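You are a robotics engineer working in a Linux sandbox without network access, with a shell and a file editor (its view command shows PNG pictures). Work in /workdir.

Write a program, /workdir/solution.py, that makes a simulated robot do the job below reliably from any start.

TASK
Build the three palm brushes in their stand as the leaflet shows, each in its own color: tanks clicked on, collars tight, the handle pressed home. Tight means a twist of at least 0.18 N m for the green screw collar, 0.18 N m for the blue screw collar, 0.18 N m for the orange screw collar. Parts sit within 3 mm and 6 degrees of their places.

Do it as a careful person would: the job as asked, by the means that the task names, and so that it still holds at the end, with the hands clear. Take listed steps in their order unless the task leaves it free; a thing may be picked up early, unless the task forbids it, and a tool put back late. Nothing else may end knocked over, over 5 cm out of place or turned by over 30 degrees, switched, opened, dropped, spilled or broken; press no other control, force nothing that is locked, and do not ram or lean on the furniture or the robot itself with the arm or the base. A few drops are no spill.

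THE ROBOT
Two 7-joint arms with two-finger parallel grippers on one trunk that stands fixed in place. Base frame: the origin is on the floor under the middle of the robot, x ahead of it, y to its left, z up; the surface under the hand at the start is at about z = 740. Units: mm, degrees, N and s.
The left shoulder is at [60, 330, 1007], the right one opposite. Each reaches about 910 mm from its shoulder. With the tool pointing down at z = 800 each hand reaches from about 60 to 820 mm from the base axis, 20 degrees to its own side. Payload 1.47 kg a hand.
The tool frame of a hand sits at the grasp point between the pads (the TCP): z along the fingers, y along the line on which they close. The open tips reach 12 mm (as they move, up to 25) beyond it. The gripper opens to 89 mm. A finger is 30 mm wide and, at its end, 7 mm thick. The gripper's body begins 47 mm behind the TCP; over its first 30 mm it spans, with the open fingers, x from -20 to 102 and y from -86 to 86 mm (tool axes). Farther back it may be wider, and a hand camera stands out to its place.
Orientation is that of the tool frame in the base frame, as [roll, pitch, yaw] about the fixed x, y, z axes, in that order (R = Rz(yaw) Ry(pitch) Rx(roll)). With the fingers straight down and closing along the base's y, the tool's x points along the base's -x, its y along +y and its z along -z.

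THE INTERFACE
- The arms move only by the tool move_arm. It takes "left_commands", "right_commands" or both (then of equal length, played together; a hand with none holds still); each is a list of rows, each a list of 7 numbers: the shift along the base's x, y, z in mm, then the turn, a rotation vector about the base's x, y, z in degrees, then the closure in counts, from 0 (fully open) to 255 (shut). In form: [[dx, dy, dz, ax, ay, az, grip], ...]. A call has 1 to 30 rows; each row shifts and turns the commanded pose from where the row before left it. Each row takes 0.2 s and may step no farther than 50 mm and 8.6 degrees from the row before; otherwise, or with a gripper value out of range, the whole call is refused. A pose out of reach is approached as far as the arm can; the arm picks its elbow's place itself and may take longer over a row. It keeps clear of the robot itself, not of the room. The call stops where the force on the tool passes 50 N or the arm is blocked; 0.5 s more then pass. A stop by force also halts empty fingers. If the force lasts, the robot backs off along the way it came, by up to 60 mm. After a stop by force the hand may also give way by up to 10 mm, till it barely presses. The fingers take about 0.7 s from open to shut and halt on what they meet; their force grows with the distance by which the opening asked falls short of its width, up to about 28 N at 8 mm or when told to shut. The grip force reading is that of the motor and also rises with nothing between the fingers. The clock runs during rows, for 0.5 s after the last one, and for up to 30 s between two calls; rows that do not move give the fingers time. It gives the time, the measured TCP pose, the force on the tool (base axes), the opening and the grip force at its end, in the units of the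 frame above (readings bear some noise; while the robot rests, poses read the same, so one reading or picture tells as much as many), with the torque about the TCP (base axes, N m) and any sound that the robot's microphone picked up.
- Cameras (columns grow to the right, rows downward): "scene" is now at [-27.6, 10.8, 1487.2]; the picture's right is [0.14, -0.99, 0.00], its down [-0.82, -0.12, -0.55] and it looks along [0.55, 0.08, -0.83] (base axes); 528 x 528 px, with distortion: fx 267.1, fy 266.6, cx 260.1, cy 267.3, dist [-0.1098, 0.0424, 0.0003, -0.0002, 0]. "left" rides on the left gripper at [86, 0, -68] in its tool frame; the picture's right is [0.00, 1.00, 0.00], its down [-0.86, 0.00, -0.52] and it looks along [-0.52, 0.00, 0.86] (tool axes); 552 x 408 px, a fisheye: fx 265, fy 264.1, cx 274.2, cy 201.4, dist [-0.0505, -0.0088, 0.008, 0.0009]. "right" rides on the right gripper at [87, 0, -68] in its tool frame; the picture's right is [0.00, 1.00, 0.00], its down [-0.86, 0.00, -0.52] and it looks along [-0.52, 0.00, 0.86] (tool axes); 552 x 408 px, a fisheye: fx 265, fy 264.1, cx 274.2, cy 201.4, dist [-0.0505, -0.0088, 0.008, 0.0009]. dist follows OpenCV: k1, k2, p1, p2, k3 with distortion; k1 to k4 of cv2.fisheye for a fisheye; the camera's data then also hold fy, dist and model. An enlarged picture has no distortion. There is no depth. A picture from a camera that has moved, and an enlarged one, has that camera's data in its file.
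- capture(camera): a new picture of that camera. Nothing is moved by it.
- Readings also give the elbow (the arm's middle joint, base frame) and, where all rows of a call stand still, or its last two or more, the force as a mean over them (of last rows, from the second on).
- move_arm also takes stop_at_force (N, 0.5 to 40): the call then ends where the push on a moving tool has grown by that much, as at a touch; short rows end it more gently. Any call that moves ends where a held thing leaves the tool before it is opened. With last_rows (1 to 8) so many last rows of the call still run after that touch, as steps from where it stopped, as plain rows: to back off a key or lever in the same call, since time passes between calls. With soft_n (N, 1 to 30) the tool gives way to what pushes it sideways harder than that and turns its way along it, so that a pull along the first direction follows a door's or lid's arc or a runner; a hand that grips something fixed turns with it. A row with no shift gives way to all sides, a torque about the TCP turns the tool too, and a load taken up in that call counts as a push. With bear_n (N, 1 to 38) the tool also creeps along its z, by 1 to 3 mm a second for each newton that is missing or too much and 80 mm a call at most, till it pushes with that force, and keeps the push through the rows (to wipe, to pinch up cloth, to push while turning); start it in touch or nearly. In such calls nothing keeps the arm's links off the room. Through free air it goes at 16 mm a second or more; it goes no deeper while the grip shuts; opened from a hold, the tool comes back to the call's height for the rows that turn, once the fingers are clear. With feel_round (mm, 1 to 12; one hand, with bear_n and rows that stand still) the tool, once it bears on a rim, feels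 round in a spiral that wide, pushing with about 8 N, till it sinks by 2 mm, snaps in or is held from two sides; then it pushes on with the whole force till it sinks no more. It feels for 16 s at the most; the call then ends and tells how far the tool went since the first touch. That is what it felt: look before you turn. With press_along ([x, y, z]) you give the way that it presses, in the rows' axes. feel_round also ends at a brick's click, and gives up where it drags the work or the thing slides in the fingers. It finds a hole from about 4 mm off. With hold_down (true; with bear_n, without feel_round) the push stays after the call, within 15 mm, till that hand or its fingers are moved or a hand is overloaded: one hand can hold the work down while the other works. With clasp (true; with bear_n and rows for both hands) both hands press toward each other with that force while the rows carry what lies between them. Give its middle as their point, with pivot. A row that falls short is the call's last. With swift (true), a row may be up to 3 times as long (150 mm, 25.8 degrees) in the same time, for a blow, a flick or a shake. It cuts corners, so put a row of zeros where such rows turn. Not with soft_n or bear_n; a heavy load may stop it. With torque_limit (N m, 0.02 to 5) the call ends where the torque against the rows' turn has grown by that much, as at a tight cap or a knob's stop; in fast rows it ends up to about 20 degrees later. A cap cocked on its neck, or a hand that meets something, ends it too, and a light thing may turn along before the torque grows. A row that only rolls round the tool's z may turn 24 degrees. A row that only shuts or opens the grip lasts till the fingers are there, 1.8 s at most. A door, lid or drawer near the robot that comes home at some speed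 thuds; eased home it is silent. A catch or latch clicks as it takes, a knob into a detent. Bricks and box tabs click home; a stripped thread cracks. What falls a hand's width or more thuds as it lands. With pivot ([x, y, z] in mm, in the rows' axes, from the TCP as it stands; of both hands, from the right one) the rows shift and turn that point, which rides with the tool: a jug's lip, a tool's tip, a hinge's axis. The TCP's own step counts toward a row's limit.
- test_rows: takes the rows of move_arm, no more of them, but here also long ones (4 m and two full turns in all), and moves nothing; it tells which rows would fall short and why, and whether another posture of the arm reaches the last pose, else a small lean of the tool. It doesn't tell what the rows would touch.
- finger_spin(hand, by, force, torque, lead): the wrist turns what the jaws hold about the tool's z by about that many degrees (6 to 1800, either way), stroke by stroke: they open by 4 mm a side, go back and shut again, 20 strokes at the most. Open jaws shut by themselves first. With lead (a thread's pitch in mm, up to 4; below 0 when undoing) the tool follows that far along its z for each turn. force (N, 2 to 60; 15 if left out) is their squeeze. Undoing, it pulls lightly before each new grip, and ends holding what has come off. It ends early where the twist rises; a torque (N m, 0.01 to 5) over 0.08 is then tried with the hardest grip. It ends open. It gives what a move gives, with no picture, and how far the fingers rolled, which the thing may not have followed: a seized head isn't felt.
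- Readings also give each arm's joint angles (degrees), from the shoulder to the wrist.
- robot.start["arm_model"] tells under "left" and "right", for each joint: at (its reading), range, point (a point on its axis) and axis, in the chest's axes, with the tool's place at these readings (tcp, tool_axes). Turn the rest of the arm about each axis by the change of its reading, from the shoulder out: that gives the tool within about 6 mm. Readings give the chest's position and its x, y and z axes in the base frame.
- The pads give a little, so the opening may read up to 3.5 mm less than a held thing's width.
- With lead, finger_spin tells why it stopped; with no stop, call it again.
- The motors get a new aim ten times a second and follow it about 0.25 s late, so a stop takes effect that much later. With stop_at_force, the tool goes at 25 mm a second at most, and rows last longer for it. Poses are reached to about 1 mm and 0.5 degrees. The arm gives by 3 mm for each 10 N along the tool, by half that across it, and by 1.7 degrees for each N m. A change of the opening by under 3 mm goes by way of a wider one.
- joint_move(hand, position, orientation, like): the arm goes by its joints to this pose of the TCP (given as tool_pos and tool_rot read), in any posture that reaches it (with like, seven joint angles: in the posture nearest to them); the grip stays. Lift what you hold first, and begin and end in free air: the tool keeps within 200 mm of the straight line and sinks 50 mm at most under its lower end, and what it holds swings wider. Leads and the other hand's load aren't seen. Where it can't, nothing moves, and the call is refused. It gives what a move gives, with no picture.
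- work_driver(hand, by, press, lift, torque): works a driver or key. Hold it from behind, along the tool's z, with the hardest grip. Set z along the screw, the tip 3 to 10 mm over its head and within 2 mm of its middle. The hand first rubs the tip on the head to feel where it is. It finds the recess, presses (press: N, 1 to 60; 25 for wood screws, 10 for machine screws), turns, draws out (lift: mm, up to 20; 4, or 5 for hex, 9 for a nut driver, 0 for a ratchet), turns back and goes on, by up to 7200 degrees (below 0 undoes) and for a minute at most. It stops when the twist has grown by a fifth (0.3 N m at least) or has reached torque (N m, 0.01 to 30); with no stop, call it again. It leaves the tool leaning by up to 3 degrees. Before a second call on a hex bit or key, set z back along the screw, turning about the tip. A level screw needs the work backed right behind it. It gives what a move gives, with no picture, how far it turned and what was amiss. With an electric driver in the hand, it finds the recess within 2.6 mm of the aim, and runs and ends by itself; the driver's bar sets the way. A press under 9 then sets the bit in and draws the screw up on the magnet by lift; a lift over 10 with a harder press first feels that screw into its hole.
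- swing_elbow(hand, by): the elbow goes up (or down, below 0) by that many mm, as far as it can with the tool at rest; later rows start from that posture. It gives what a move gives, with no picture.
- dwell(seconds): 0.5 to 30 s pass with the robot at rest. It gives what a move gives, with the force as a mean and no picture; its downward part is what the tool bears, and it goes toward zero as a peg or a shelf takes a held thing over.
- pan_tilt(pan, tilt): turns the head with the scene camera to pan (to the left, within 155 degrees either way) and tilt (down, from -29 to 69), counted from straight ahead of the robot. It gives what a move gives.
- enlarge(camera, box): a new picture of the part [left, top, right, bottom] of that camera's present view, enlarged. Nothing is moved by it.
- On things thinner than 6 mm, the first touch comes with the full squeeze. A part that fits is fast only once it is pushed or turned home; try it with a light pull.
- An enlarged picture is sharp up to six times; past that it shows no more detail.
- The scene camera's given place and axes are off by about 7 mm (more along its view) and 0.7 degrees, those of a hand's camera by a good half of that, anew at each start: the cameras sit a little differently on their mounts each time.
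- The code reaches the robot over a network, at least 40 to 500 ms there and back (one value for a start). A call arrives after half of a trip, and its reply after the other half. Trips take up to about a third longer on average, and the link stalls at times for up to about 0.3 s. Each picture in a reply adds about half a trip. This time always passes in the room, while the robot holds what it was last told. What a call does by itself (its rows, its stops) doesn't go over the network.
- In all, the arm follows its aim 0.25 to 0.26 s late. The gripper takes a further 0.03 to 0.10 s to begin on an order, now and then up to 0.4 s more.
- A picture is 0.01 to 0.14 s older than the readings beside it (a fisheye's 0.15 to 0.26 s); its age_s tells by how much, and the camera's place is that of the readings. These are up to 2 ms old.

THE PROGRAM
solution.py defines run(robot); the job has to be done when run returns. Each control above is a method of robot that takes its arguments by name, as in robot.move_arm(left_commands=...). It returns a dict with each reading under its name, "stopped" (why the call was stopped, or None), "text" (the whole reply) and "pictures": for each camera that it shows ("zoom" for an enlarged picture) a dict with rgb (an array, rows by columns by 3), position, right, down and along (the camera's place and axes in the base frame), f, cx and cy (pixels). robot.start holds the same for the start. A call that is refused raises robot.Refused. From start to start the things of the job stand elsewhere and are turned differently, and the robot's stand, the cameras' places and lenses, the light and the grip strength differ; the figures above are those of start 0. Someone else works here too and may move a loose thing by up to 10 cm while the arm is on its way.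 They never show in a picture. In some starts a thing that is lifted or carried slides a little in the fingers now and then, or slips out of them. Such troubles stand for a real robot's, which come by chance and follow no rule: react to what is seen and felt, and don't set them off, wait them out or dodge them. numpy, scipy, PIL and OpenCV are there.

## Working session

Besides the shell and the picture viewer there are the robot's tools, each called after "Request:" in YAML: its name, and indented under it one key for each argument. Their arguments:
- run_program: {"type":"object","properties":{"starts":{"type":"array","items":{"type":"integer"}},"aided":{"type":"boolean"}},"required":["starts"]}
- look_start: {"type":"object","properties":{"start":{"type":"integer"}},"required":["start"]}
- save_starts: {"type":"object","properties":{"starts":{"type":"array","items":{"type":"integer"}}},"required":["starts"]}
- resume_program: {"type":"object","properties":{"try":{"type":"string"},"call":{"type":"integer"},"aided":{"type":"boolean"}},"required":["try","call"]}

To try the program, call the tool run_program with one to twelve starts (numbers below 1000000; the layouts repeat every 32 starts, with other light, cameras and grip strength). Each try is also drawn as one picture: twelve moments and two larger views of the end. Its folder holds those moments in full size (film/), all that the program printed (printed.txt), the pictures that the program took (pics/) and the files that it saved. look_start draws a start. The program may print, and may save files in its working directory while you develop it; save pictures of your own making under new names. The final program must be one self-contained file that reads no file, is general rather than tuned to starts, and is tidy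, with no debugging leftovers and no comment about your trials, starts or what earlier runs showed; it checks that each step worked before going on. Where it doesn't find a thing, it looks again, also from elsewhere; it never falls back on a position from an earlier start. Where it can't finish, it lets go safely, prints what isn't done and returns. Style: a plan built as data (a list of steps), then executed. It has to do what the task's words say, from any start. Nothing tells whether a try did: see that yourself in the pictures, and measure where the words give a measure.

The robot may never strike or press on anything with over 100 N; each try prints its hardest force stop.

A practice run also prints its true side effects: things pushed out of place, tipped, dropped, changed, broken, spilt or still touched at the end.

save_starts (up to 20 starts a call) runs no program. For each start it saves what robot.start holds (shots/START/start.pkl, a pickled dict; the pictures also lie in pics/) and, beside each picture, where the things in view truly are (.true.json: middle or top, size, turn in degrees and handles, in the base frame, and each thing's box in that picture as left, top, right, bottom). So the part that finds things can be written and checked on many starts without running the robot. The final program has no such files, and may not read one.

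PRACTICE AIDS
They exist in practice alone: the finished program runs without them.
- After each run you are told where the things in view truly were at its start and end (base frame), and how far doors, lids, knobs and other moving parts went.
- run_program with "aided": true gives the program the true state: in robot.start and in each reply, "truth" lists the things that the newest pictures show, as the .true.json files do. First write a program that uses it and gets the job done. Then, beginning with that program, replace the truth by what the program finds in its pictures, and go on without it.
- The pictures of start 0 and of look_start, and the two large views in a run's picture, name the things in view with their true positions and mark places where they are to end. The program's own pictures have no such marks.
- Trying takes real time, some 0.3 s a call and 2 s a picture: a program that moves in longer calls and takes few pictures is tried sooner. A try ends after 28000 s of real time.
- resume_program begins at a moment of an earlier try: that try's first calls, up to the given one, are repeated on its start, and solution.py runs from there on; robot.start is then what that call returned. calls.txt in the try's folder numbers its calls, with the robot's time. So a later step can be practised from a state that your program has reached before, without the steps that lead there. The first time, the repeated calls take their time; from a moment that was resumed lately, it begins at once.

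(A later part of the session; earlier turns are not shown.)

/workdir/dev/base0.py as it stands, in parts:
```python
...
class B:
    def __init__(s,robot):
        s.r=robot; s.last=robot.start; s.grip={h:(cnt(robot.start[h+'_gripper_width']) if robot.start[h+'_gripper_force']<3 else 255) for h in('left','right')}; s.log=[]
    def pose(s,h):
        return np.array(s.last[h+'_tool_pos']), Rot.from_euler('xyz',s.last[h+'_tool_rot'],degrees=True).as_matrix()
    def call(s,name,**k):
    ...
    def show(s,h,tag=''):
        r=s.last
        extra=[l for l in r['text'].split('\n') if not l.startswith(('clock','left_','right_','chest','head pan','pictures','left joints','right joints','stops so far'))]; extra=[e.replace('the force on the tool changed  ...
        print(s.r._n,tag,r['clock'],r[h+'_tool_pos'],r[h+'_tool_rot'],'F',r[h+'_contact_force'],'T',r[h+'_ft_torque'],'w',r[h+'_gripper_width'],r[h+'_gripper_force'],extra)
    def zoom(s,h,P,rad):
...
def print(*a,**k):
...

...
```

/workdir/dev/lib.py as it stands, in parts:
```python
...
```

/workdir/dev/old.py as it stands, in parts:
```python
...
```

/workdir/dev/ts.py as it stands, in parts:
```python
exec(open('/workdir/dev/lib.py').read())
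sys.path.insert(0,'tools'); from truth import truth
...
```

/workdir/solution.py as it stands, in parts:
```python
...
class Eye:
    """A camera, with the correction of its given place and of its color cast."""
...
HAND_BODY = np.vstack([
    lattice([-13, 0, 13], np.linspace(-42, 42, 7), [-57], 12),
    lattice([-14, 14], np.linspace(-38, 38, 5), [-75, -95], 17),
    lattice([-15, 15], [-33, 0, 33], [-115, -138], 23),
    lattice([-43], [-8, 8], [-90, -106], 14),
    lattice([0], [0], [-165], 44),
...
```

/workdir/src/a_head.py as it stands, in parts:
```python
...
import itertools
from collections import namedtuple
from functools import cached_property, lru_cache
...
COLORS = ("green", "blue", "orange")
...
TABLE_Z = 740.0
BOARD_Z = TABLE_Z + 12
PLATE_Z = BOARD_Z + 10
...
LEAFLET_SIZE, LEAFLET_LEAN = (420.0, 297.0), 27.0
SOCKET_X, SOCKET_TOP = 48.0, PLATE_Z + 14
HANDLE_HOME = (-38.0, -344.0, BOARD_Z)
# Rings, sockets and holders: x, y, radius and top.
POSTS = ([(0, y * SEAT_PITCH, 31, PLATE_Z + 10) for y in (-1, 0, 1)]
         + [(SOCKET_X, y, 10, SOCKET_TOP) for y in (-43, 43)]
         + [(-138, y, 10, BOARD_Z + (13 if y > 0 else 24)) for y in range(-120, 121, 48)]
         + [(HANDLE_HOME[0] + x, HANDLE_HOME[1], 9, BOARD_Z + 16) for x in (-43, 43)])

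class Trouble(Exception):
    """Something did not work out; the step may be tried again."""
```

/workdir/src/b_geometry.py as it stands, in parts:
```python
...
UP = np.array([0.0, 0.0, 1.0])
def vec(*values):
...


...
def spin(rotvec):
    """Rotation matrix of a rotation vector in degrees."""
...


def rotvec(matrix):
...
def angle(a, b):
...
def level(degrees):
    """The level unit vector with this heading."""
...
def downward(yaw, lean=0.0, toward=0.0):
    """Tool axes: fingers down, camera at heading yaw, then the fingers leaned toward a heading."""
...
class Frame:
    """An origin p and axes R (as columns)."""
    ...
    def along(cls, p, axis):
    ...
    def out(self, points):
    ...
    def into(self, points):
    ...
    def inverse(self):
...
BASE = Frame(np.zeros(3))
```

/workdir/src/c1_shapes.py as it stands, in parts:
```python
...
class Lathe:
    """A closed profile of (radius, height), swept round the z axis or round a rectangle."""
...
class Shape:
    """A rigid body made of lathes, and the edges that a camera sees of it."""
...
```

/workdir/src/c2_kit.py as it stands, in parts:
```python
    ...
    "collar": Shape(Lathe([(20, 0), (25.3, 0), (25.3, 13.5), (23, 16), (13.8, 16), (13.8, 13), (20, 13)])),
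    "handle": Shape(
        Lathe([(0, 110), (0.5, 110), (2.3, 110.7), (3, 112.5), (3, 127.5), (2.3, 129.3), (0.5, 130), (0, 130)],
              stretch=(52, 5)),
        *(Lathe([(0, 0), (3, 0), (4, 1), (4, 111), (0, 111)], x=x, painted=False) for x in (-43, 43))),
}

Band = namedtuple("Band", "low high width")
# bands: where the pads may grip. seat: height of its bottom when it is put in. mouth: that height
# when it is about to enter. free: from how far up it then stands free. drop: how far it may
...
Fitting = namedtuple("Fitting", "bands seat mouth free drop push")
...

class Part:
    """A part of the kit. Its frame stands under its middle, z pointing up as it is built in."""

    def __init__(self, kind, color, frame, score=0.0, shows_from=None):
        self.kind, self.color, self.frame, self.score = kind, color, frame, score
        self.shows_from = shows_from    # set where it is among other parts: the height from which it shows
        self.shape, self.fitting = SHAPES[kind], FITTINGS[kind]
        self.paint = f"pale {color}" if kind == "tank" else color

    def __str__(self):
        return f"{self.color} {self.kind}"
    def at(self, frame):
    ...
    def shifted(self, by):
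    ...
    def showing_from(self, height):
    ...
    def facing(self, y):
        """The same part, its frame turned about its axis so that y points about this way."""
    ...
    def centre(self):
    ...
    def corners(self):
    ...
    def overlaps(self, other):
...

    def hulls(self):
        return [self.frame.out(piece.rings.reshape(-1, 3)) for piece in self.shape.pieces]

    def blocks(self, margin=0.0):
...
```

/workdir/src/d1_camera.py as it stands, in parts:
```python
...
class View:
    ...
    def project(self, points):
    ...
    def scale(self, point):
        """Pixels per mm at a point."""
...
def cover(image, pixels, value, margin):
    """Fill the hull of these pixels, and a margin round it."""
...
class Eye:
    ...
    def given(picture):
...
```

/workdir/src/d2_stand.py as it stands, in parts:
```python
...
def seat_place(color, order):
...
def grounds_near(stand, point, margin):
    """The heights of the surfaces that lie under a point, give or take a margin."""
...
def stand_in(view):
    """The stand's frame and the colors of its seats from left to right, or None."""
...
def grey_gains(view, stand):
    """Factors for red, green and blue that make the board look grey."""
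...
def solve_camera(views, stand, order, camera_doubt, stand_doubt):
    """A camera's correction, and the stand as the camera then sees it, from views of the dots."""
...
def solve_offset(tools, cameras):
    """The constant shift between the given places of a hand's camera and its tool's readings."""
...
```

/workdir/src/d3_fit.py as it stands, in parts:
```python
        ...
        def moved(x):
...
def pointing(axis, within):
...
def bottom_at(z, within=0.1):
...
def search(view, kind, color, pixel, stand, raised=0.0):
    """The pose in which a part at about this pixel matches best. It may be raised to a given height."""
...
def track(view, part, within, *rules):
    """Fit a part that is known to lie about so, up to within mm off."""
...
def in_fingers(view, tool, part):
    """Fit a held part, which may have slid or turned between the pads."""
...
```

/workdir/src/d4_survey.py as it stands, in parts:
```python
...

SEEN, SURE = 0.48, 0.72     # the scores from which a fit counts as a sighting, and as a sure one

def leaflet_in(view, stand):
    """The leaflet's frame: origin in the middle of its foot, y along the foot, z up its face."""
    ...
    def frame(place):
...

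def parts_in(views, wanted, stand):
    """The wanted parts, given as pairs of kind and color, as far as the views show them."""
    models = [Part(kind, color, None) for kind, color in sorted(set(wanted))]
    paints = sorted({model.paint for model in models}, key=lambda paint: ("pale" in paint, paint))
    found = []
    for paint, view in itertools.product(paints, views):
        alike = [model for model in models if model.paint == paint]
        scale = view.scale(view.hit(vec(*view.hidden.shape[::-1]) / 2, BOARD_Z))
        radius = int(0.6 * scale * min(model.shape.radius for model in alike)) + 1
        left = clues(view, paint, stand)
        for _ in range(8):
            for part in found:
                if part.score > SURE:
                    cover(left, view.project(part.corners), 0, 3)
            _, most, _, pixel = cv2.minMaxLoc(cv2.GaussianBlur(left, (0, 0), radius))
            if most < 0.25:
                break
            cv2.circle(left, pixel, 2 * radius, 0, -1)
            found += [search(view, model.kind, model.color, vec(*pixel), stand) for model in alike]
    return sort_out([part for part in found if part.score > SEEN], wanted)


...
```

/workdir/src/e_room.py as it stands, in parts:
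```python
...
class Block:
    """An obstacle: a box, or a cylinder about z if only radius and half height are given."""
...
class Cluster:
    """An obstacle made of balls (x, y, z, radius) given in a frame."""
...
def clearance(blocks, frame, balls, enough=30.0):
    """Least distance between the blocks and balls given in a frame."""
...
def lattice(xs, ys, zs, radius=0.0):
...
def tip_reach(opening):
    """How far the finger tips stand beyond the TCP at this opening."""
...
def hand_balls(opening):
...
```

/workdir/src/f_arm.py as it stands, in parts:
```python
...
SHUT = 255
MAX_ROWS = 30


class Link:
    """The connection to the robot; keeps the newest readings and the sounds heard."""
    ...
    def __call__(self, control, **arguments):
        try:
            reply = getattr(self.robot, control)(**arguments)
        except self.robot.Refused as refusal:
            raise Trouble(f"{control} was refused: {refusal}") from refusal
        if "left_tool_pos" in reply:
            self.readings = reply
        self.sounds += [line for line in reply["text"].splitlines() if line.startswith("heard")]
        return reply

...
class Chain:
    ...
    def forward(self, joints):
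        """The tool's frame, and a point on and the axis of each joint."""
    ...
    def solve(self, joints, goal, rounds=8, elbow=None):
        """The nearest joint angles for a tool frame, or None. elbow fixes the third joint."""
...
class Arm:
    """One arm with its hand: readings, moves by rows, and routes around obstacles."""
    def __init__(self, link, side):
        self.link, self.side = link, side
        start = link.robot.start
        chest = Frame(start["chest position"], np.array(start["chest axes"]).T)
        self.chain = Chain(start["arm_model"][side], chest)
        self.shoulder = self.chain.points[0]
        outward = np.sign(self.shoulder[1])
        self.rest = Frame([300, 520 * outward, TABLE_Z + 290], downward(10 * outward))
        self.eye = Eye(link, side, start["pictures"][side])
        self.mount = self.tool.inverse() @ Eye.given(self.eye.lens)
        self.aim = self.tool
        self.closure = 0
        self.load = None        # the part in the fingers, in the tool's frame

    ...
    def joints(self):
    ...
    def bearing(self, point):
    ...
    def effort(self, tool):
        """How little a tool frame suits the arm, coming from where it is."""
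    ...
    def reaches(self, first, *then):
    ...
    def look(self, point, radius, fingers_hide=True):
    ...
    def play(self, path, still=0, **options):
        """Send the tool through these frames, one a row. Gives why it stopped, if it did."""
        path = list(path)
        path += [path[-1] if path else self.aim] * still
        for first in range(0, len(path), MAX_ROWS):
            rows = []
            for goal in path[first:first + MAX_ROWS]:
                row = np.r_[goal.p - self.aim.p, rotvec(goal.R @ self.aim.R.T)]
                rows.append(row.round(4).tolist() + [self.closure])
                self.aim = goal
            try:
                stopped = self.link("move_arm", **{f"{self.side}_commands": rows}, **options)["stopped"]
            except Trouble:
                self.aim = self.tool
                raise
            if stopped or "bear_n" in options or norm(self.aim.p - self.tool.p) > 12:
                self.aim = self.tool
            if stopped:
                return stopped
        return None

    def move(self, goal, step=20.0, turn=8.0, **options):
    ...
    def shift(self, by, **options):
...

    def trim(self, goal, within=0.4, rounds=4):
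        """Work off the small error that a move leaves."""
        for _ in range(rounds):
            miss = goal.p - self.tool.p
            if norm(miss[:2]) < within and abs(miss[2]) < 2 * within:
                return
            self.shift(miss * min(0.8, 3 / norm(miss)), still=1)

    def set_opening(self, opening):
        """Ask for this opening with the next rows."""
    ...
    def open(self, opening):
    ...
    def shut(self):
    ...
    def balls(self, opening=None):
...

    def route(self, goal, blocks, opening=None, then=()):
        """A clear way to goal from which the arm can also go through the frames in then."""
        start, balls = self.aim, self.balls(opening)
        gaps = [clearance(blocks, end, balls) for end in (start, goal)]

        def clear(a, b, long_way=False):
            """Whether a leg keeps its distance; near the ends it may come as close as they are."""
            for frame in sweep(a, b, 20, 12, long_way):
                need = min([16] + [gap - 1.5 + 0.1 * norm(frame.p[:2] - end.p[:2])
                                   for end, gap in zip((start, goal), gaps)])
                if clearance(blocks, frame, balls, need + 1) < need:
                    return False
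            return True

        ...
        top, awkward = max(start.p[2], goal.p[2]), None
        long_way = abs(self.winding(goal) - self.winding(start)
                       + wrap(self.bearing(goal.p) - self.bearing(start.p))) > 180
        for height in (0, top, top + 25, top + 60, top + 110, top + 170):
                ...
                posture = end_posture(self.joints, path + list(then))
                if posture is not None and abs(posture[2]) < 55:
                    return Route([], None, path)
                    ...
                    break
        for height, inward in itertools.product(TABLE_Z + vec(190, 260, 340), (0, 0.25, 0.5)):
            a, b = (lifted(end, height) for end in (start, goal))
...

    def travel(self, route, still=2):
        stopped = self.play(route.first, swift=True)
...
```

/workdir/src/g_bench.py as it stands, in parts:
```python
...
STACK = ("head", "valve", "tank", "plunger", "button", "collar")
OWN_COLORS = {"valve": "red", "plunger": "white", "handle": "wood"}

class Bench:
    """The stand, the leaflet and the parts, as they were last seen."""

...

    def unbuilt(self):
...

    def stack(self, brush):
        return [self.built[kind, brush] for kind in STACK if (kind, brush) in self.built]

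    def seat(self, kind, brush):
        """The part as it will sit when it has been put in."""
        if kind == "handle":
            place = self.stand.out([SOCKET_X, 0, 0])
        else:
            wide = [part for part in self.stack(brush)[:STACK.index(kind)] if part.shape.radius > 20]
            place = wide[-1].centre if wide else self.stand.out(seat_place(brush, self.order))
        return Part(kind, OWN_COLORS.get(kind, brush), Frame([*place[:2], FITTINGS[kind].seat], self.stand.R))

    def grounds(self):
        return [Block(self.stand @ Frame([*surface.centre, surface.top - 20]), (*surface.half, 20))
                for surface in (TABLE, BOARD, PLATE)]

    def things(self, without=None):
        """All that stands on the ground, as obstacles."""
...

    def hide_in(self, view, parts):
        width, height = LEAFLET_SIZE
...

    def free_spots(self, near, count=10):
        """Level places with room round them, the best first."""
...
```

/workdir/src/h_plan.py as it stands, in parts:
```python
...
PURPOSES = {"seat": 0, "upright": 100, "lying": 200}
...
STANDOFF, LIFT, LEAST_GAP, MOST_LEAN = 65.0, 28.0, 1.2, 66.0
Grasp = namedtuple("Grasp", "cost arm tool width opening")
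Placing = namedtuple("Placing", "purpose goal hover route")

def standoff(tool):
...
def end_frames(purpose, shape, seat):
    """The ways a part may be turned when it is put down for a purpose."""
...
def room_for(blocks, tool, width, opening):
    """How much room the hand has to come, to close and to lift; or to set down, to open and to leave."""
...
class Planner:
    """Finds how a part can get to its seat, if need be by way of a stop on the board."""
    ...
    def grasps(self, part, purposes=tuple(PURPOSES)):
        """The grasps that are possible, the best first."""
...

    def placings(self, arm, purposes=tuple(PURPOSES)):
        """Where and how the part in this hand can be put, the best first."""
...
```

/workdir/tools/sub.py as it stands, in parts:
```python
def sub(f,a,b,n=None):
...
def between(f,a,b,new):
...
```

```bash
cd /workdir && python3 - <<'E'
exec(open('tools/sub.py').read())
sub('src/a_head.py','SOCKET_X, SOCKET_TOP = 48.0, PLATE_Z + 14\nHANDLE_HOME = (-38.0, -344.0, BOARD_Z)','SOCKET_X, SOCKET_TOP = 53.0, PLATE_Z + 14\nHANDLE_HOME, HANDLE_LEGS = (-38.0, -350.0, BOARD_Z), (-42.0, 42.0)')
sub('src/a_head.py','(SOCKET_X, y, 10, SOCKET_TOP) for y in (-43, 43)','(SOCKET_X, y, 9, SOCKET_TOP) for y in HANDLE_LEGS')
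sub('src/a_head.py','9, BOARD_Z + 16) for x in (-43, 43)','8, BOARD_Z + 16) for x in HANDLE_LEGS')
between('src/c2_kit.py','    "handle": Shape(','}\n\nBand','''    "handle": Shape(
        Lathe([(0, 112), (0.3, 112), (2.8, 113.2), (4, 116), (4, 126), (2.8, 128.8), (0.3, 130), (0, 130)],
              stretch=(50, 4)),
        *(Lathe([(0, 0), (3, 0), (4, 1), (4, 113), (0, 113)], x=x, painted=False) for x in HANDLE_LEGS)),
''')
between('src/c2_kit.py','# bands: where','\n\nclass Part','''Fitting = namedtuple("Fitting", [
    "bands",    # where the pads may grip it
    "seat",     # the height of its bottom when it is in
    "mouth",    # that height when it is about to enter
    "free",     # from how far up the fingers can reach it when it is in
    "shows",    # from how far up it can be seen then
    "drop",     # how far it may slide in by itself
    "push",     # how far past its seat the hand aims, to press it there
    "force",    # the push at which the hand stops
])
FITTINGS = {
    "head": Fitting([Band(17, 29, 54)], PLATE_Z, PLATE_Z + 10, 12, 0, 0, 1.2, 6),
    "valve": Fitting([Band(10, 20.5, 14)], PLATE_Z + 20, PLATE_Z + 30, 16, 10, 3.5, 0, 4),
    "tank": Fitting([Band(1, 37, 47)], PLATE_Z + 30, PLATE_Z + 36, 4, 0, 0, 4, 15),
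    "plunger": Fitting([Band(24, 38.5, 18)], PLATE_Z + 44, PLATE_Z + 68, 34, 29, 6, 0, 4),
    "button": Fitting([Band(3, 13, 26), Band(0, 3, 36)], PLATE_Z + 78, PLATE_Z + 84, 0, 0, 0, 0.8, 4),
    "collar": Fitting([Band(0, 13.5, 50.6)], PLATE_Z + 80, PLATE_Z + 85, 1, 0, 0, 1.2, 5),
    "handle": Fitting([Band(115, 127, 16)], PLATE_Z, SOCKET_TOP, 100, 14, 0, 5, 18),
}
''')
sub('src/g_bench.py','''        if kind == "handle":
            place = self.stand.out([SOCKET_X, 0, 0])
        else:
            wide = [part for part in self.stack(brush)[:STACK.index(kind)] if part.shape.radius > 20]
            place = wide[-1].centre if wide else self.stand.out(seat_place(brush, self.order))
        return Part(kind, OWN_COLORS.get(kind, brush), Frame([*place[:2], FITTINGS[kind].seat], self.stand.R))
''','''        if kind == "handle":
            place, axes = self.stand.out([SOCKET_X, 0, 0]), self.stand.R @ spin(UP * 90)
        else:
            wide = [part for part in self.stack(brush)[:STACK.index(kind)] if part.shape.radius > 20]
            place, axes = wide[-1].centre if wide else self.seat_centre(brush), self.stand.R
        return Part(kind, OWN_COLORS.get(kind, brush), Frame([*place[:2], FITTINGS[kind].seat], axes))

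    def seat_centre(self, brush):
        return self.stand.out(seat_place(brush, self.order))
''')
sub('src/g_bench.py','''    def stack(self, brush):''','''    def missing(self):
        return list((Counter(self.unbuilt()) - Counter((part.kind, part.color) for part in self.loose)).elements())

    def stack(self, brush):''')
sub('src/a_head.py','from collections import namedtuple','from collections import Counter, namedtuple')
between('src/g_bench.py','    def hide_in','    def free_spots','''    def hide_in(self, view, target=None):
        """Leave all that is known out of a view, except for a target and what lies behind it."""
        width, height = LEAFLET_SIZE
        face = self.leaflet.out(lattice([0], np.linspace(-0.5, 0.5, 22) * width, np.linspace(0, height, 16))[:, :3])
        others = [part for part in [*self.loose, *self.built.values()] if part is not target]
        behind = np.zeros_like(view.hidden)
        for hull, blocks in [(face, self.things()[:1])] + [piece for part in others for piece in part.pieces()]:
            hull = hull[view.camera.into(hull)[:, 2] > 30]
            if len(hull) > 2:
                in_front = target is None or clearance(blocks, BASE, sight_lines(view, target), 1) < 0
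                cover(view.hidden if in_front else behind, view.project(hull), 255, 2)
        if target is not None:
            cover(behind, view.project(target.corners), 0, int(12 * view.scale(target.centre)))
            view.hidden |= behind

''')
sub('src/g_bench.py','''class Bench:''','''def sight_lines(view, part):
    """Points between a camera and a part, off the part and off what it is stacked with."""
    points = np.linspace(part.corners[::37], view.camera.p, 40).reshape(-1, 3)
    points = points[norm((points - part.centre)[:, :2], axis=1) > 30]
    return np.c_[np.vstack([points, view.camera.p]), np.zeros(len(points) + 1)]


class Bench:''')
sub('src/c2_kit.py','''    def hulls(self):
        return [self.frame.out(piece.rings.reshape(-1, 3)) for piece in self.shape.pieces]
''','''    def pieces(self):
        """The corners and the obstacles of each piece."""
        return [(self.frame.out(piece.rings.reshape(-1, 3)), list(piece.blocks(self.frame, 0)))
                for piece in self.shape.pieces]
''')
# placings: tidy ranking, direct routes first
between('src/h_plan.py','    def placings',None,'''    def goals(self, load, purpose):
        """The ways the part in a hand may end for a purpose, each with the rank of its place."""
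        spots = [self.seat.frame.p] if purpose == "seat" else self.bench.free_spots(self.seat.centre)
        for (rank, spot), axes in itertools.product(enumerate(spots), end_frames(purpose, load.shape, self.seat)):
            goal = load.at(Frame(spot, axes))
            yield rank, goal.shifted(UP * load.fitting.drop if purpose == "seat"
                                     else spot - [*goal.centre[:2], goal.bottom])

    def placings(self, arm, purposes=tuple(PURPOSES)):
        """Where and how the part in this hand can be put, the best first."""
        load, blocks, width = arm.load, self.bench.blocks(), arm.opening
        for purpose, by_joints in itertools.product(purposes, (False, True)):
            rise = LIFT + (load.fitting.mouth - load.fitting.seat) * (purpose == "seat")
            ways = [(rank, goal, goal.frame @ load.frame.inverse()) for rank, goal in self.goals(load, purpose)]
            for _, goal, tool in sorted(ways, key=lambda way: 6 * way[0] + arm.effort(way[2])):
                hover = tool.shifted(UP * rise)
                if (angle(tool.axis, -UP) > MOST_LEAN or room_for(blocks, tool, width, width + 10) < 0
                        or clearance(blocks, tool, HAND_BODY) < 4 or not arm.reaches(hover, tool, standoff(tool))):
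                    continue
                if purpose == "lying" and not any(self.grasps(goal, ("seat", "upright"))):
                    continue
                route = arm.route(hover, blocks + self.others(arm), then=(tool, standoff(tool)), by_joints=by_joints)
                if route:
                    yield Placing(purpose, goal, tool, route)
''')
sub('src/h_plan.py','"purpose goal hover route"','"purpose goal tool route"')
sub('src/f_arm.py','def route(self, goal, blocks, opening=None, then=()):','def route(self, goal, blocks, opening=None, then=(), by_joints=True):')
sub('src/f_arm.py','''                need = min([16] + [gap - 1.5 + 0.1 * norm(frame.p[:2] - end.p[:2])
                                   for end, gap in zip((start, goal), gaps)])
                if clearance(blocks, frame, balls, need + 1) < need:
                    return False
''','''                away = norm(frame.p[:2] - [start.p[:2], goal.p[:2]], axis=1)
                need = min(16, *gaps - 1.5 + 0.1 * away)
                if away.min() > 40 and np.min(frame.out(balls[:, :3])[:, 2] - balls[:, 3]) < CRUISE_Z:
                    return False
                if clearance(blocks, frame, balls, need + 1) < need:
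                    return False
''')
sub('src/f_arm.py','gaps = [clearance(blocks, end, balls) for end in (start, goal)]','gaps = np.array([clearance(blocks, end, balls) for end in (start, goal)])')
sub('src/f_arm.py','MAX_ROWS = 30\n','MAX_ROWS = 30\nCRUISE_Z = BOARD_Z + 62     # hand and load travel above any loose part, seen or not\n')
sub('src/f_arm.py','if posture is not None and abs(posture[2]) < 55:','if posture is not None and (abs(posture[2]) < 55 or self.load):')
sub('src/f_arm.py','''        for height, inward in itertools.product(TABLE_Z''','''        if not by_joints:
            return awkward
        for height, inward in itertools.product(TABLE_Z''')
sub('src/f_arm.py','def travel(self, route, still=2):','def travel(self, route, still=3):')
sub('src/d4_survey.py','def parts_in(views, wanted, stand):','def parts_in(views, wanted, stand, raised=0.0):')
sub('src/d4_survey.py','vec(*pixel), stand) for model','vec(*pixel), stand, raised) for model')
E
cat > src/i_scout.py <<'E'
# ------------------------------------------------------------------ looking around

GAZE = vec(-0.36, 0, 0.933)     # from a hand's camera past its fingers, in the tool's axes
NEAR_TILES = [(0, 0), (0, 330), (0, -330)]
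FAR_TILES = [(0, 660), (280, 380), (280, -330), (280, 700)]
SWEEP = sorted(itertools.product((-140, 60, 240), range(-330, 700, 190)), key=lambda place: norm(place))
# Yaw and lean of the hand, and distance of its camera, for calibrating the left one.
CALIBRATION_VIEWS = ((70, 0, 250), (0, 0, 190), (-60, 30, 260), (-110, 0, 230))


class Scout:
    """Finds and measures things with the three cameras, and keeps the bench up to date."""

    def __init__(self, link, arms):
        self.link, self.arms = link, arms
        self.head = Eye(link, "scene", link.robot.start["pictures"]["scene"])
        self.bench = None
        self.mirages = []   # sightings that a close look did not bear out

    def obstacles(self, arm):
        unknown = [Block(Frame([700, 0, TABLE_Z]), (500, 900, 150))]
        others = [block for other in self.arms if other is not arm for block in other.blocks()]
        return (self.bench.blocks() if self.bench else unknown) + others

    def park(self, *arms):
        for arm in arms:
            if norm(arm.aim.p - arm.rest.p) > 20:
                route = arm.route(arm.rest, self.obstacles(arm))
                if route is None:
                    raise Trouble(f"the {arm.side} hand has no clear way to its rest")
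                arm.travel(route, still=0)

    def make_way(self, arm):
        self.park(*(other for other in self.arms if other is not arm))

    def from_head(self, point, radius):
        return self.head.look(Eye.given(self.head.lens), point, radius)

    def from_above(self, arm, point, radius, distance, attitudes):
        """A view of a point by a hand's camera, in the first of these attitudes (yaw, lean) that it can take."""
        self.make_way(arm)
        for stretch, (yaw, lean) in itertools.product((0, 12, 25, 40), attitudes):
            axes = spin(level(arm.bearing(point) - 90) * stretch) @ downward(yaw, lean, yaw)
            goal = Frame(point - axes @ (arm.mount.p + distance * GAZE), axes)
            route = arm.reaches(goal) and arm.route(goal, self.obstacles(arm))
            if route:
                arm.travel(route)
                return arm.look(point, radius)
        return None

    def close_views(self, point, radius, distance, count=3):
        """Views of a point by the nearer hand, each from another side."""
        arm = min(self.arms, key=lambda arm: norm(point - arm.shoulder) + 0.3 * norm(point - arm.aim.p))
        for turn in (0, 100, -100)[:count]:
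            yaw = arm.bearing(point) + turn
            view = self.from_above(arm, point, radius, distance, [(yaw + more, 0) for more in (0, 45, -45)])
            if view:
                yield view

    def find_stand(self):
        self.park(*self.arms)
        for gaze in (None, (0, 52), (25, 48), (-25, 48)):
            if gaze:
                self.head.lens = self.link("pan_tilt", pan=gaze[0], tilt=gaze[1])["pictures"]["scene"]
            for y in (0, 280, -280):
                view = self.from_head(vec(530, y, PLATE_Z), 240)
                stand, order = stand_in(view) or (None, None)
                if stand:
                    self.head.gains = grey_gains(view, stand)
                    leaflet = leaflet_in(self.from_head(stand.out([200, 0, PLATE_Z]), 420), stand)
                    if leaflet:
                        self.bench = Bench(stand, order, leaflet)
                        self.bench.loose = self.handle_in(self.from_head(stand.out(HANDLE_HOME), 240))
                        return
        raise Trouble("the stand and its leaflet were not found")

    def calibrate(self, side):
        arm, bench = next(arm for arm in self.arms if arm.side == side), self.bench
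        eye, middle = arm.eye, bench.stand.out([0, 0, PLATE_Z])
        eye.correction, eye.offset = BASE, np.zeros(3)
        views, tools = [], []
        for yaw, lean, distance in CALIBRATION_VIEWS:
            view = self.from_above(arm, middle, 115, distance, [(yaw * np.sign(arm.shoulder[1]), lean)])
            if view:
                views.append(view)
                tools.append(arm.tool)
        if len(views) < 3:
            raise Trouble(f"the {side} hand cannot view the stand")
        eye.offset = solve_offset(tools, [view.camera for view in views])
        eye.gains = np.median([grey_gains(view, bench.stand) for view in views], axis=0)
        for view in views:
            view.camera, view.gains = view.camera.shifted(eye.offset), eye.gains
        eye.correction, bench.stand = solve_camera(views, bench.stand, bench.order, 4, 20)

    def calibrate_head(self):
        bench = self.bench
        self.park(*self.arms)
        self.head.correction = BASE
        view = self.from_head(bench.stand.out([0, 0, PLATE_Z]), 240)
        self.head.correction, _ = solve_camera([view], bench.stand, bench.order, 8, 0.05)
        bench.leaflet = leaflet_in(self.from_head(bench.stand.out([200, 0, PLATE_Z]), 420), bench.stand) or bench.leaflet

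    def handle_in(self, view):
        """The handle in its holders, as a list of one or of none."""
        home = self.bench.stand @ Frame(HANDLE_HOME)
        handle = max((track(view, Part("handle", "wood", home @ Frame(np.zeros(3), spin([lean, 0, 0]))), 12,
                            lambda part: (part.frame.p - home.p) / vec(3, 3, 0.5)) for lean in (-6, -3, 0, 3, 6)),
                     key=lambda part: part.score)
        return [handle] if handle.score > 0.3 else []

    def add_missing(self, views, raised=0.0, least=SEEN):
        bench = self.bench
        found = parts_in(views, [want for want in bench.missing() if want[0] != "handle"], bench.stand, raised)
        bench.loose += [part for part in found if part.score > least
                        and not any(part.overlaps(other) for other in bench.loose)]

    def survey(self):
        """Find all loose parts: from the head and, for those that it misses or doubts, from close by."""
        bench = self.bench
        self.park(*self.arms)
        bench.loose = []
        for tiles in (NEAR_TILES, FAR_TILES):
            views = [self.from_head(bench.stand.out([*tile, PLATE_Z]), 240) for tile in tiles]
            if tiles is NEAR_TILES and ("handle", None) not in bench.built:
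                bench.loose = self.handle_in(self.from_head(bench.stand.out(HANDLE_HOME) + UP * 65, 140))
            for view in views:
                bench.hide_in(view)
            self.add_missing(views)
            if not bench.missing():
                break
        for part in list(bench.loose):
            if part.shape.round and (part.score < LIKELY or any(part.overlaps(other) for other in self.mirages)):
                bench.loose.remove(part)
                self.search_round(part.centre, 80, 240)
        for place in SWEEP:
            if bench.missing():
                self.search_round(bench.stand.out([*place, BOARD_Z]), 160, 300)

    def search_round(self, point, radius, distance):
        for view in self.close_views(point, radius, distance):
            self.bench.hide_in(view)
            self.add_missing([view], least=LIKELY)
            return

    def examine(self, arm, part):
        """Measure a loose part from where the hand is; it may have been moved."""
        bench = self.bench
        for radius in (part.shape.bound + 30, 150):
            view = arm.look(part.centre, radius)
            bench.hide_in(view, part)
            if part.shape.round:
                raised = part.bottom if part.bottom > PLATE_Z + 3 else 0
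                found = [search(view, part.kind, part.color, view.project(part.centre), bench.stand, raised)]
                if found[0].score < SURE:
                    found += parts_in([view], [(part.kind, part.color)], bench.stand)
            else:
                found = self.handle_in(view)
            found = max(found, key=lambda part: part.score, default=None)
            if found and found.score > (LIKELY if part.shape.round else 0.4):
                bench.loose[bench.loose.index(part)] = found
                return found
        bench.loose.remove(part)
        self.mirages.append(part)
        raise Trouble(f"the {part} is not where it was")

    def seated(self, view, seat):
        """The part as a view shows it in its seat, or None if it does not sit there."""
        self.bench.hide_in(view, seat)
        part = track(view, seat.showing_from(seat.fitting.shows), 4, pointing(UP, 1.5), bottom_at(seat.bottom))
        within = 4.0 if seat.kind == "head" else 3.0
        if part.score > 0.4 and norm(part.centre - seat.centre) < within and part.tilt < 5:
            return seat.shifted((part.centre - seat.centre) * [1, 1, 0])
        return None
E
cat > src/j_job.py <<'E'
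# ------------------------------------------------------------------ the work

PITCH = 3.0
COLLAR_TRAVEL = 12.0
TWIST_AIM = 0.42            # well above the 0.18 N m asked for
HOLD_Z, HOLD_LEAN, HOLD_DEPTH = PLATE_Z + 49, 78.0, 14.0
TURN_LEAN, TURN_SWING = 13.0, 12.0


class Job:
    """The steps of the plan."""

    def __init__(self, robot):
        self.link = Link(robot)
        self.arms = [Arm(self.link, side) for side in ("left", "right")]
        self.scout = Scout(self.link, self.arms)

    @property
    def bench(self):
        return self.scout.bench

    def bring(self, arm, tool, opening, *then):
        """Take an empty hand to the standoff of a tool frame, if there is a way."""
        route = arm.route(standoff(tool), self.scout.obstacles(arm), opening, (tool, *then))
        if route:
            arm.set_opening(opening)
            arm.travel(route)
        return bool(route)

    def close_in(self, arm, tool):
        """From the standoff to the tool frame, stopping at a touch."""
        if arm.move(tool, step=5, stop_at_force=5, still=1):
            arm.move(standoff(tool))
            raise Trouble(f"the {arm.side} hand met something")
        arm.trim(tool, within=0.7)

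    def back_off(self, arm, still=0):
        arm.open(arm.opening + 10)
        arm.move(standoff(arm.aim), still=still)

    def pick(self, planner, part, purposes):
        """Take a loose part. Gives the arm that holds it."""
        seen_by = None
        for _ in range(5):
            for grasp in planner.grasps(part, purposes):
                arm, there = grasp.arm, standoff(grasp.tool)
                if arm is seen_by and norm(there.p - arm.aim.p) < 15 and norm(rotvec(there.R @ arm.aim.R.T)) < 20:
                    return self.grip(part, grasp)
                self.scout.make_way(arm)
                if self.bring(arm, grasp.tool, grasp.opening, grasp.tool.shifted(UP * LIFT)):
                    break
            else:
                raise Trouble(f"there is no way to grasp the {part}")
            part, seen_by = self.scout.examine(arm, part), arm
        raise Trouble(f"the views of the {part} do not agree")

    def grip(self, part, grasp):
        arm = grasp.arm
        arm.set_opening(grasp.opening)
        arm.move(standoff(grasp.tool))
        self.close_in(arm, grasp.tool)
        before = arm.tool
        arm.shut()
        if not -3.5 < arm.opening - grasp.width < 2.5:
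            arm.open(grasp.opening)
            arm.move(standoff(grasp.tool))
            raise Trouble(f"the fingers missed the {part}")
        self.bench.loose.remove(part)
        held = part.at(before.inverse() @ part.frame)
        arm.load = held.shifted(-held.centre * [0, 1, 0]).facing(vec(0, -1, 0))
        if arm.shift(UP * LIFT, step=10):
            raise Trouble(f"the {part} did not come along")
        return arm

    def measure_load(self, arm):
        tool = arm.tool
        part = arm.load.at(tool @ arm.load.frame)
        if arm.opening < 6:
            raise Trouble(f"the {part} slipped out")
        found = in_fingers(arm.look(part.centre, part.shape.bound + 18), tool, part)
        if found.score < 0.3:
            raise Trouble(f"the {part} is not seen in the fingers")
        arm.load = found.at(tool.inverse() @ found.frame).facing(vec(0, -1, 0))

    def put(self, planner, arm, purposes):
        """Put the held part in its seat or, failing that, down in a better way. Gives how it was put."""
        for _ in range(6):
            placing = next(planner.placings(arm, purposes), None)
            if placing is None:
                raise Trouble(f"there is no place for the {arm.load}")
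            arm.travel(placing.route)
            self.measure_load(arm)
            tool = placing.goal.frame @ arm.load.frame.inverse()
            if norm(tool.p - placing.tool.p) > 3 or norm(rotvec(tool.R @ placing.tool.R.T)) > 4:
                continue
            if self.lower(arm, tool, placing.purpose):
                self.back_off(arm, still=3)
                return placing
        raise Trouble(f"the {arm.load} does not go in")

    def lower(self, arm, tool, purpose):
        """Lower the load till the hand is at this tool frame. If it is held up, lift it again."""
        fitting, hover = arm.load.fitting, arm.aim
        entry, push, force = ((fitting.mouth - fitting.seat - fitting.drop, fitting.push, fitting.force)
                              if purpose == "seat" else (0, 1.0, 4))
        arm.move(Frame([*tool.p[:2], hover.p[2]], tool.R))
        above = tool.shifted(UP * (entry + 4))
        stopped = arm.move(above, step=5, stop_at_force=4, still=1)
        if not stopped:
            arm.trim(above)
            arm.shift(-UP * (entry + 4 + push), step=2.5, stop_at_force=force, still=1)
        if arm.opening < 6:
            raise Trouble(f"the {arm.load} slipped out")
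        if arm.tool.p[2] - tool.p[2] < (2.2 if purpose == "seat" else 5):
            return True
        arm.move(hover, step=10)
        return False

    def install(self, kind, brush):
        bench = self.bench
        for _ in range(5):
            seat = bench.seat(kind, brush)
            if not any(str(part) == str(seat) for part in bench.loose):
                self.scout.survey()
            alike = [part for part in bench.loose if str(part) == str(seat)]
            if not alike:
                raise Trouble(f"the {seat} was not found")
            planner = Planner(bench, self.arms, seat)
            arm = self.pick(planner, min(alike, key=lambda part: norm(part.centre - seat.centre)), tuple(PURPOSES))
            self.link.sounds.clear()
            placing = self.put(planner, arm, tuple(PURPOSES))
            if placing.purpose != "seat":
                bench.loose.append(placing.goal)
                continue
            part = self.scout.seated(arm.look(seat.centre, seat.shape.bound + 22), seat)
            if part is None:
                raise Trouble(f"the {seat} does not sit right")
            bench.built[kind, brush] = part
            return
        raise Trouble(f"the {seat} could not be set upright")

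    def screw(self, brush):
        """Run a collar down its thread, pressing it so that the brush stays still."""
        collar = self.bench.built["collar", brush]
        arm = min(self.arms, key=lambda arm: norm(collar.centre - arm.shoulder))
        width = collar.fitting.bands[0].width
        grip = Frame(collar.frame.p + UP * (3 + tip_reach(width)), downward(arm.bearing(collar.centre)))
        self.scout.make_way(arm)
        if not self.bring(arm, grip, width + 10):
            raise Trouble(f"the {collar} is out of reach")
        self.close_in(arm, grip)
        turned = 0
        while turned < COLLAR_TRAVEL / PITCH * 360 + 200:
            arm.roll(arm.roll_room(1))
            arm.trim(Frame(grip.p - UP * min(turned / 360 * PITCH, COLLAR_TRAVEL), arm.aim.R), within=0.6)
            arm.shut()
            if abs(arm.opening - width) > 2.5:
                raise Trouble(f"the fingers missed the {collar}")
            stroke = arm.roll_room(-1)
            if arm.roll(-stroke, wait=3, bear_n=5):
                raise Trouble(f"the {collar} does not turn")
            turned += stroke
            arm.open(width + 10)
        arm.move(standoff(arm.aim), still=3)
        del self.bench.built["collar", brush]
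        down = collar.shifted(-UP * COLLAR_TRAVEL)
        self.bench.built["collar", brush] = self.scout.seated(arm.look(down.centre, 50), down) or down

    def hold_tank(self, arm, tool):
        """Close on a tank, in the gap between the brush head and the collar."""
        width = FITTINGS["tank"].bands[0].width
        self.close_in(arm, tool)
        for _ in range(4):
            arm.trim(tool)
            arm.open(width + 9)
            arm.set_opening(width - 2)
            arm.play([], still=3)
            excess = arm.opening - width
            if excess < 0.8:
                arm.shut()
                return
            arm.open(width + 15)
            tool = tool.shifted(UP * (1.5 if excess > 4.5 else -1.5))
        raise Trouble("the tank cannot be held")

    def tighten(self, brush):
        """One hand holds the tank from the side while the other one turns the collar tight."""
        bench, collar = self.bench, self.bench.built["collar", brush]
        turner, holder = sorted(self.arms, key=lambda arm: norm(collar.centre - arm.shoulder))
        width, ahead = collar.fitting.bands[0].width, bench.stand.yaw
        axis = (collar.centre + bench.built["head", brush].centre) / 2
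        hold = Frame([*axis[:2], HOLD_Z], downward(ahead, HOLD_LEAN, ahead)) @ Frame([0, 0, -HOLD_DEPTH])
        grip = Frame([*axis[:2], collar.bottom + 3.5], downward(ahead, TURN_LEAN, ahead + 180))
        grip = grip @ Frame([0, 0, -tip_reach(width)])
        first, last = (grip.turned(UP * way * TURN_SWING, axis) for way in (1, -1))
        self.scout.park(turner)
        if not self.bring(holder, hold, 62):
            raise Trouble(f"the {brush} tank is out of reach")
        self.link.sounds.clear()
        self.hold_tank(holder, hold)
        if not self.bring(turner, first, width + 11, last):
            raise Trouble(f"the {collar} is out of reach")
        twist = 0
        for _ in range(25):
            self.close_in(turner, first)
            turner.shut()
            turned = 0
            while twist < TWIST_AIM and turned < 2 * TURN_SWING:
                step = 2 if twist > 0.1 else 4
                turner.play([turner.aim.turned(-UP * step, axis)], still=1)
                twist, turned = turner.twist, turned + step
            if twist >= TWIST_AIM:
                break
            turner.open(width + 11)
        for arm in (turner, holder):
            self.back_off(arm)
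        self.scout.park(turner, holder)
        if twist < TWIST_AIM:
            raise Trouble(f"the {collar} did not get tight")


Step = namedtuple("Step", "name action")
PLAN = [
    Step("find the stand", lambda job: job.scout.find_stand()),
    Step("calibrate the left camera", lambda job: job.scout.calibrate("left")),
    Step("calibrate the right camera", lambda job: job.scout.calibrate("right")),
    Step("calibrate the head camera", lambda job: job.scout.calibrate_head()),
    Step("survey the parts", lambda job: job.scout.survey()),
    *(Step(f"put in the {kind} of the {brush} brush", lambda job, k=kind, b=brush: job.install(k, b))
      for kind in STACK[:-1] for brush in COLORS),
    *(step for brush in COLORS for step in (
        Step(f"put on the {brush} collar", lambda job, b=brush: job.install("collar", b)),
        Step(f"screw down the {brush} collar", lambda job, b=brush: job.screw(b)))),
    *(Step(f"tighten the {brush} collar", lambda job, b=brush: job.tighten(b)) for brush in COLORS),
    Step("put in the handle", lambda job: job.install("handle", None)),
    Step("clear the hands", lambda job: job.scout.park(*job.arms)),
]


def run(robot):
    job = Job(robot)
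    for step in PLAN:
        step.action(job)
E
python3 - <<'E'
exec(open('/workdir/tools/sub.py').read())
sub('src/d4_survey.py','SEEN, SURE = 0.48, 0.72     # the scores from which a fit counts as a sighting, and as a sure one','SEEN, LIKELY, SURE = 0.48, 0.58, 0.72   # grades for the score of a fit')
sub('src/f_arm.py','''    def trim(self''','''    def roll_room(self, way):
        """How far the wrist can roll: seen from above, to the left (way 1) or to the right (way -1)."""
        sense = way * np.sign(self.chain.forward(self.joints)[2][6, 2])
        return min(self.chain.high[6], -self.chain.low[6]) - 10 - sense * self.joints[6]

    def roll(self, by, wait=0, **options):
        """Turn the upright hand about its own axis, after so many rows at rest."""
        turns = np.linspace(0, by, int(abs(by) / 22) + 2)[1:]
        return self.play([self.aim] * wait + [Frame(self.aim.p, self.aim.R @ spin(-UP * turn)) for turn in turns],
                         **options)

    def trim(self''')
E
python3 - <<'E'
import pickle
s=pickle.load(open('/workdir/shots/0/start.pkl','rb')); print(s['arm_model']['left']['range'])
E
```

```text
[[-175.0, 175.0], [-116.0, 118.0], [-175.0, 175.0], [-3.0, 181.0], [-175.0, 175.0], [-95.0, 178.0], [-175.0, 175.0]]
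```

```bash
cd /workdir && cat > dev/mock.py <<'E'
exec(open('/workdir/dev/lib.py').read())
import traceback
VERB='-v' in sys.argv
def layout(rng,stand):
    parts=[Part('handle','wood',stand@Frame(HANDLE_HOME,spin([rng.uniform(-6,6),0,0])),1)]
    posts=[Block(stand@Frame([x,y,top-15]),(r,15)) for x,y,r,top in POSTS]+parts[0].blocks()
    for kind in STACK:
        for c in COLORS:
            while True:
                u=rng.random(); tilt=0
                if kind in('valve','plunger','tank') and u<.3: tilt={'valve':90,'plunger':81,'tank':90}[kind]
                elif kind=='tank' and u<.5: tilt=180
                elif '-hard' in sys.argv and u>.85: tilt=180
                p=stand.out([rng.uniform(-175,150),rng.uniform(-395,470),0])
                g=grounds_near(stand,p,SHAPES[kind].bound)
                if len(g)>1 or g[0]==PLATE_Z: continue
                q=Part(kind,OWN_COLORS.get(kind,c),Frame.along(p,spin(level(rng.uniform(0,360))*tilt)@UP),1)
                q=q.shifted(vec(*p[:2],g[0])-vec(*q.centre[:2],q.bottom))
                if clearance(posts+[b for o in parts for b in o.blocks()],BASE,q.balls())>12: parts.append(q); break
    return parts
class Fake:
    class Refused(Exception): pass
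    def __init__(s,seed):
        s.start=pickle.load(open(f'/workdir/shots/{seed%16}/start.pkl','rb')); rng=np.random.default_rng(seed)
        s.stand=Frame([rng.choice([458,508,558,608]),rng.uniform(-50,100),0]); s.parts=layout(rng,s.stand)
        s.leaflet=s.stand@Frame([215,rng.uniform(-150,150),TABLE_Z],spin(UP*rng.uniform(-8,8))@spin([0,27,0]))
        s.r={k:v for k,v in s.start.items() if k!='pictures'}; l=Link(s); s.a={n:Arm(l,n) for n in('left','right')}; s.held={}; s.jm=0
        for a in s.a.values(): a.q=a.joints; a.w=88.5
    def reply(s,stopped=None):
        for n,a in s.a.items():
            s.r.update({n+'_tool_pos':a.aim.p,n+'_tool_rot':Rotation.from_matrix(a.aim.R).as_euler('xyz',degrees=True),n+'_joint angles':a.q,n+'_gripper_width':a.w,n+'_ft_torque':[0,0,.5*(len(s.held)==2)],n+'_contact_force':[0,0,0]})
        return dict(s.r,stopped=stopped,text='heard: snap')
    def hit(s,n,a):
        mine=s.held.get(n,(None,))[0]
        for p in s.parts:
            if p is not mine and norm(p.centre-a.aim.p)<200:
                c=clearance(p.blocks(),a.aim,hand_balls(a.w))
                if c<-1: print('   HIT',n,p,round(c,1))
        if a.aim.p[2]<950 and min(b.aim.p[2] for b in s.a.values() if b is not a)<950:
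            o=[b for b in s.a.values() if b is not a][0]; c=clearance([Cluster(o.aim,hand_balls(o.w))],a.aim,hand_balls(a.w))
            if c<2: print('   HANDS',round(c,1))
    def move_arm(s,**k):
        for n,a in s.a.items():
            for row in k.get(n+'_commands',[]):
                f=3 if k.get('swift') else 1; roll=norm(np.cross(row[3:6],a.aim.axis))<.05 and norm(row[:3])<.01
                if norm(row[:3])>50*f or norm(row[3:6])>max(8.6*f,24*roll): raise s.Refused(str(row))
                a.aim=Frame(a.aim.p+row[:3],spin(row[3:6])@a.aim.R); q=a.chain.solve(a.q,a.aim,30)
                s.r['clock']+=max(.2,norm(row[:3])/25*('stop_at_force' in k))
                if q is None or q[3]<15 or np.abs(q).max()>175: print('   UNREACH',n,q)
                else: a.q=q
                w=float(np.clip((252-row[6])/2.83,0,88.5))
                if n in s.held and w>a.w+1:
                    p,rel=s.held.pop(n)
                    if p.tilt<1 and abs(p.bottom-p.fitting.seat-p.fitting.drop+p.fitting.push)<1: p.__dict__=p.shifted(UP*(p.fitting.seat-p.bottom)).__dict__; p.fixed=1
                    if getattr(p,'fixed',0) and p.kind=='collar' and rel is None: p.__dict__=p.shifted(UP*(max(830,p.bottom-2.6)-p.bottom)).__dict__; p.fixed=1
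                if n not in s.held and w<a.w-1:
                    c=[(b.width,id(p),p) for p in s.parts for b in p.fitting.bands for h in np.linspace(b.low+.5,b.high-.5,9) for x,y,z in [a.aim.into(p.frame.out([0,0,h]))] if abs(x)<15 and abs(y)<6 and -38<z-tip_reach(b.width)<0 and w<b.width<a.w]
                    if c: a.w,_,p=max(c); s.held[n]=p,None if getattr(p,'fixed',0) else a.aim.inverse()@p.frame
                if n not in s.held: a.w=w
                elif s.held[n][1]: p,rel=s.held[n]; p.__dict__=p.at(a.aim@rel).__dict__
                s.hit(n,a)
        s.r['clock']+=.8
        return s.reply()
    def joint_move(s,hand,position,orientation,like):
        a=s.a[hand]; a.aim=Frame(position,Rotation.from_euler('xyz',orientation,degrees=True).as_matrix()); a.q=vec(*like); s.jm+=1; s.r['clock']+=4
        if hand in s.held: print('   joint move with load')
        return s.reply()
def _fs(s): s.park(*s.arms); r=s.link.robot; s.bench=Bench(r.stand,COLORS,r.leaflet); s.bench.loose=[r.parts[0]]
def _sv(s): s.park(*s.arms); s.bench.loose=[p.at(p.frame) for p in s.link.robot.parts if not getattr(p,'fixed',0)]
def _cal(s,side):
    arm=[a for a in s.arms if a.side==side][0]
    for yaw,lean,d in CALIBRATION_VIEWS:
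        if not s.from_above(arm,s.bench.stand.out([0,0,PLATE_Z]),115,d,[(yaw*np.sign(arm.shoulder[1]),lean)]): print('   no cal view',yaw)
Scout.find_stand=_fs; Scout.survey=_sv; Scout.calibrate=_cal; Scout.calibrate_head=lambda s:None
Scout.examine=lambda s,arm,p:p; Scout.seated=lambda s,v,seat,*a:seat; Arm.look=lambda *a,**k:1
in_fingers=lambda v,t,p:p
_g=Job.grip
def grip(s,part,g):
    if VERB or part.tilt>10: print(f"  {s.link.readings['clock']:.0f} {part} tilt {part.tilt:.0f} {g.arm.side} lean {angle(g.tool.axis,-UP):.0f} skew {angle(g.tool.axis,-part.frame.axis):.0f} cost {g.cost:.0f} cpu {time.process_time()-T0:.0f}") if VERB else 0
    s.link.robot.picks=getattr(s.link.robot,'picks',0)+1
    return _g(s,part,g)
Job.grip=grip
for seed in [int(a) for a in sys.argv[1:] if a.isdigit()]:
    r=Fake(seed); T0=time.process_time()
    try: run(r)
    except Trouble as e: print('  TROUBLE',e)
    print(seed,r.stand.p,'clock',round(r.r['clock']),'picks',r.picks,'jm',r.jm,'cpu',round(time.process_time()-T0))
E
timeout 550 python3 dev/mock.py -v 0 2>&1 | uniq -c | tail -50
```

```text
      1   48 green head tilt 0 left lean 0 skew 0 cost 20 cpu 1
      1   69 blue head tilt 0 left lean 0 skew 0 cost 20 cpu 2
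      1   92 orange head tilt 0 left lean 0 skew 0 cost 15 cpu 3
      1   114 red valve tilt 0 left lean 0 skew 0 cost 23 cpu 3
      1   135 red valve tilt 90 left lean 15 skew 90 cost 231 cpu 5
      1   158 red valve tilt 90 left lean 55 skew 35 cost 178 cpu 12
      1   184 red valve tilt 0 right lean 0 skew 0 cost 21 cpu 13
      1   208 red valve tilt 0 left lean 0 skew 0 cost 20 cpu 14
      1   230 green tank tilt 0 left lean 0 skew 0 cost 15 cpu 15
      1   256 blue tank tilt 180 left lean 60 skew 120 cost 253 cpu 18
      1   282 blue tank tilt 90 left lean 61 skew 30 cost 65 cpu 20
      1   310 orange tank tilt 90 left lean 60 skew 30 cost 54 cpu 20
      1   335 white plunger tilt 81 left lean 9 skew 90 cost 221 cpu 27
      1   353 white plunger tilt 90 left lean 0 skew 90 cost 217 cpu 31
      1   371 white plunger tilt 90 left lean 0 skew 90 cost 217 cpu 36
      1   389 white plunger tilt 90 left lean 0 skew 90 cost 217 cpu 40
      1   407 white plunger tilt 90 left lean 0 skew 90 cost 217 cpu 44
      1   TROUBLE the white plunger could not be set upright
      1 0 [608.   -9.5   0. ] clock 423 picks 17 jm 5 cpu 45
```

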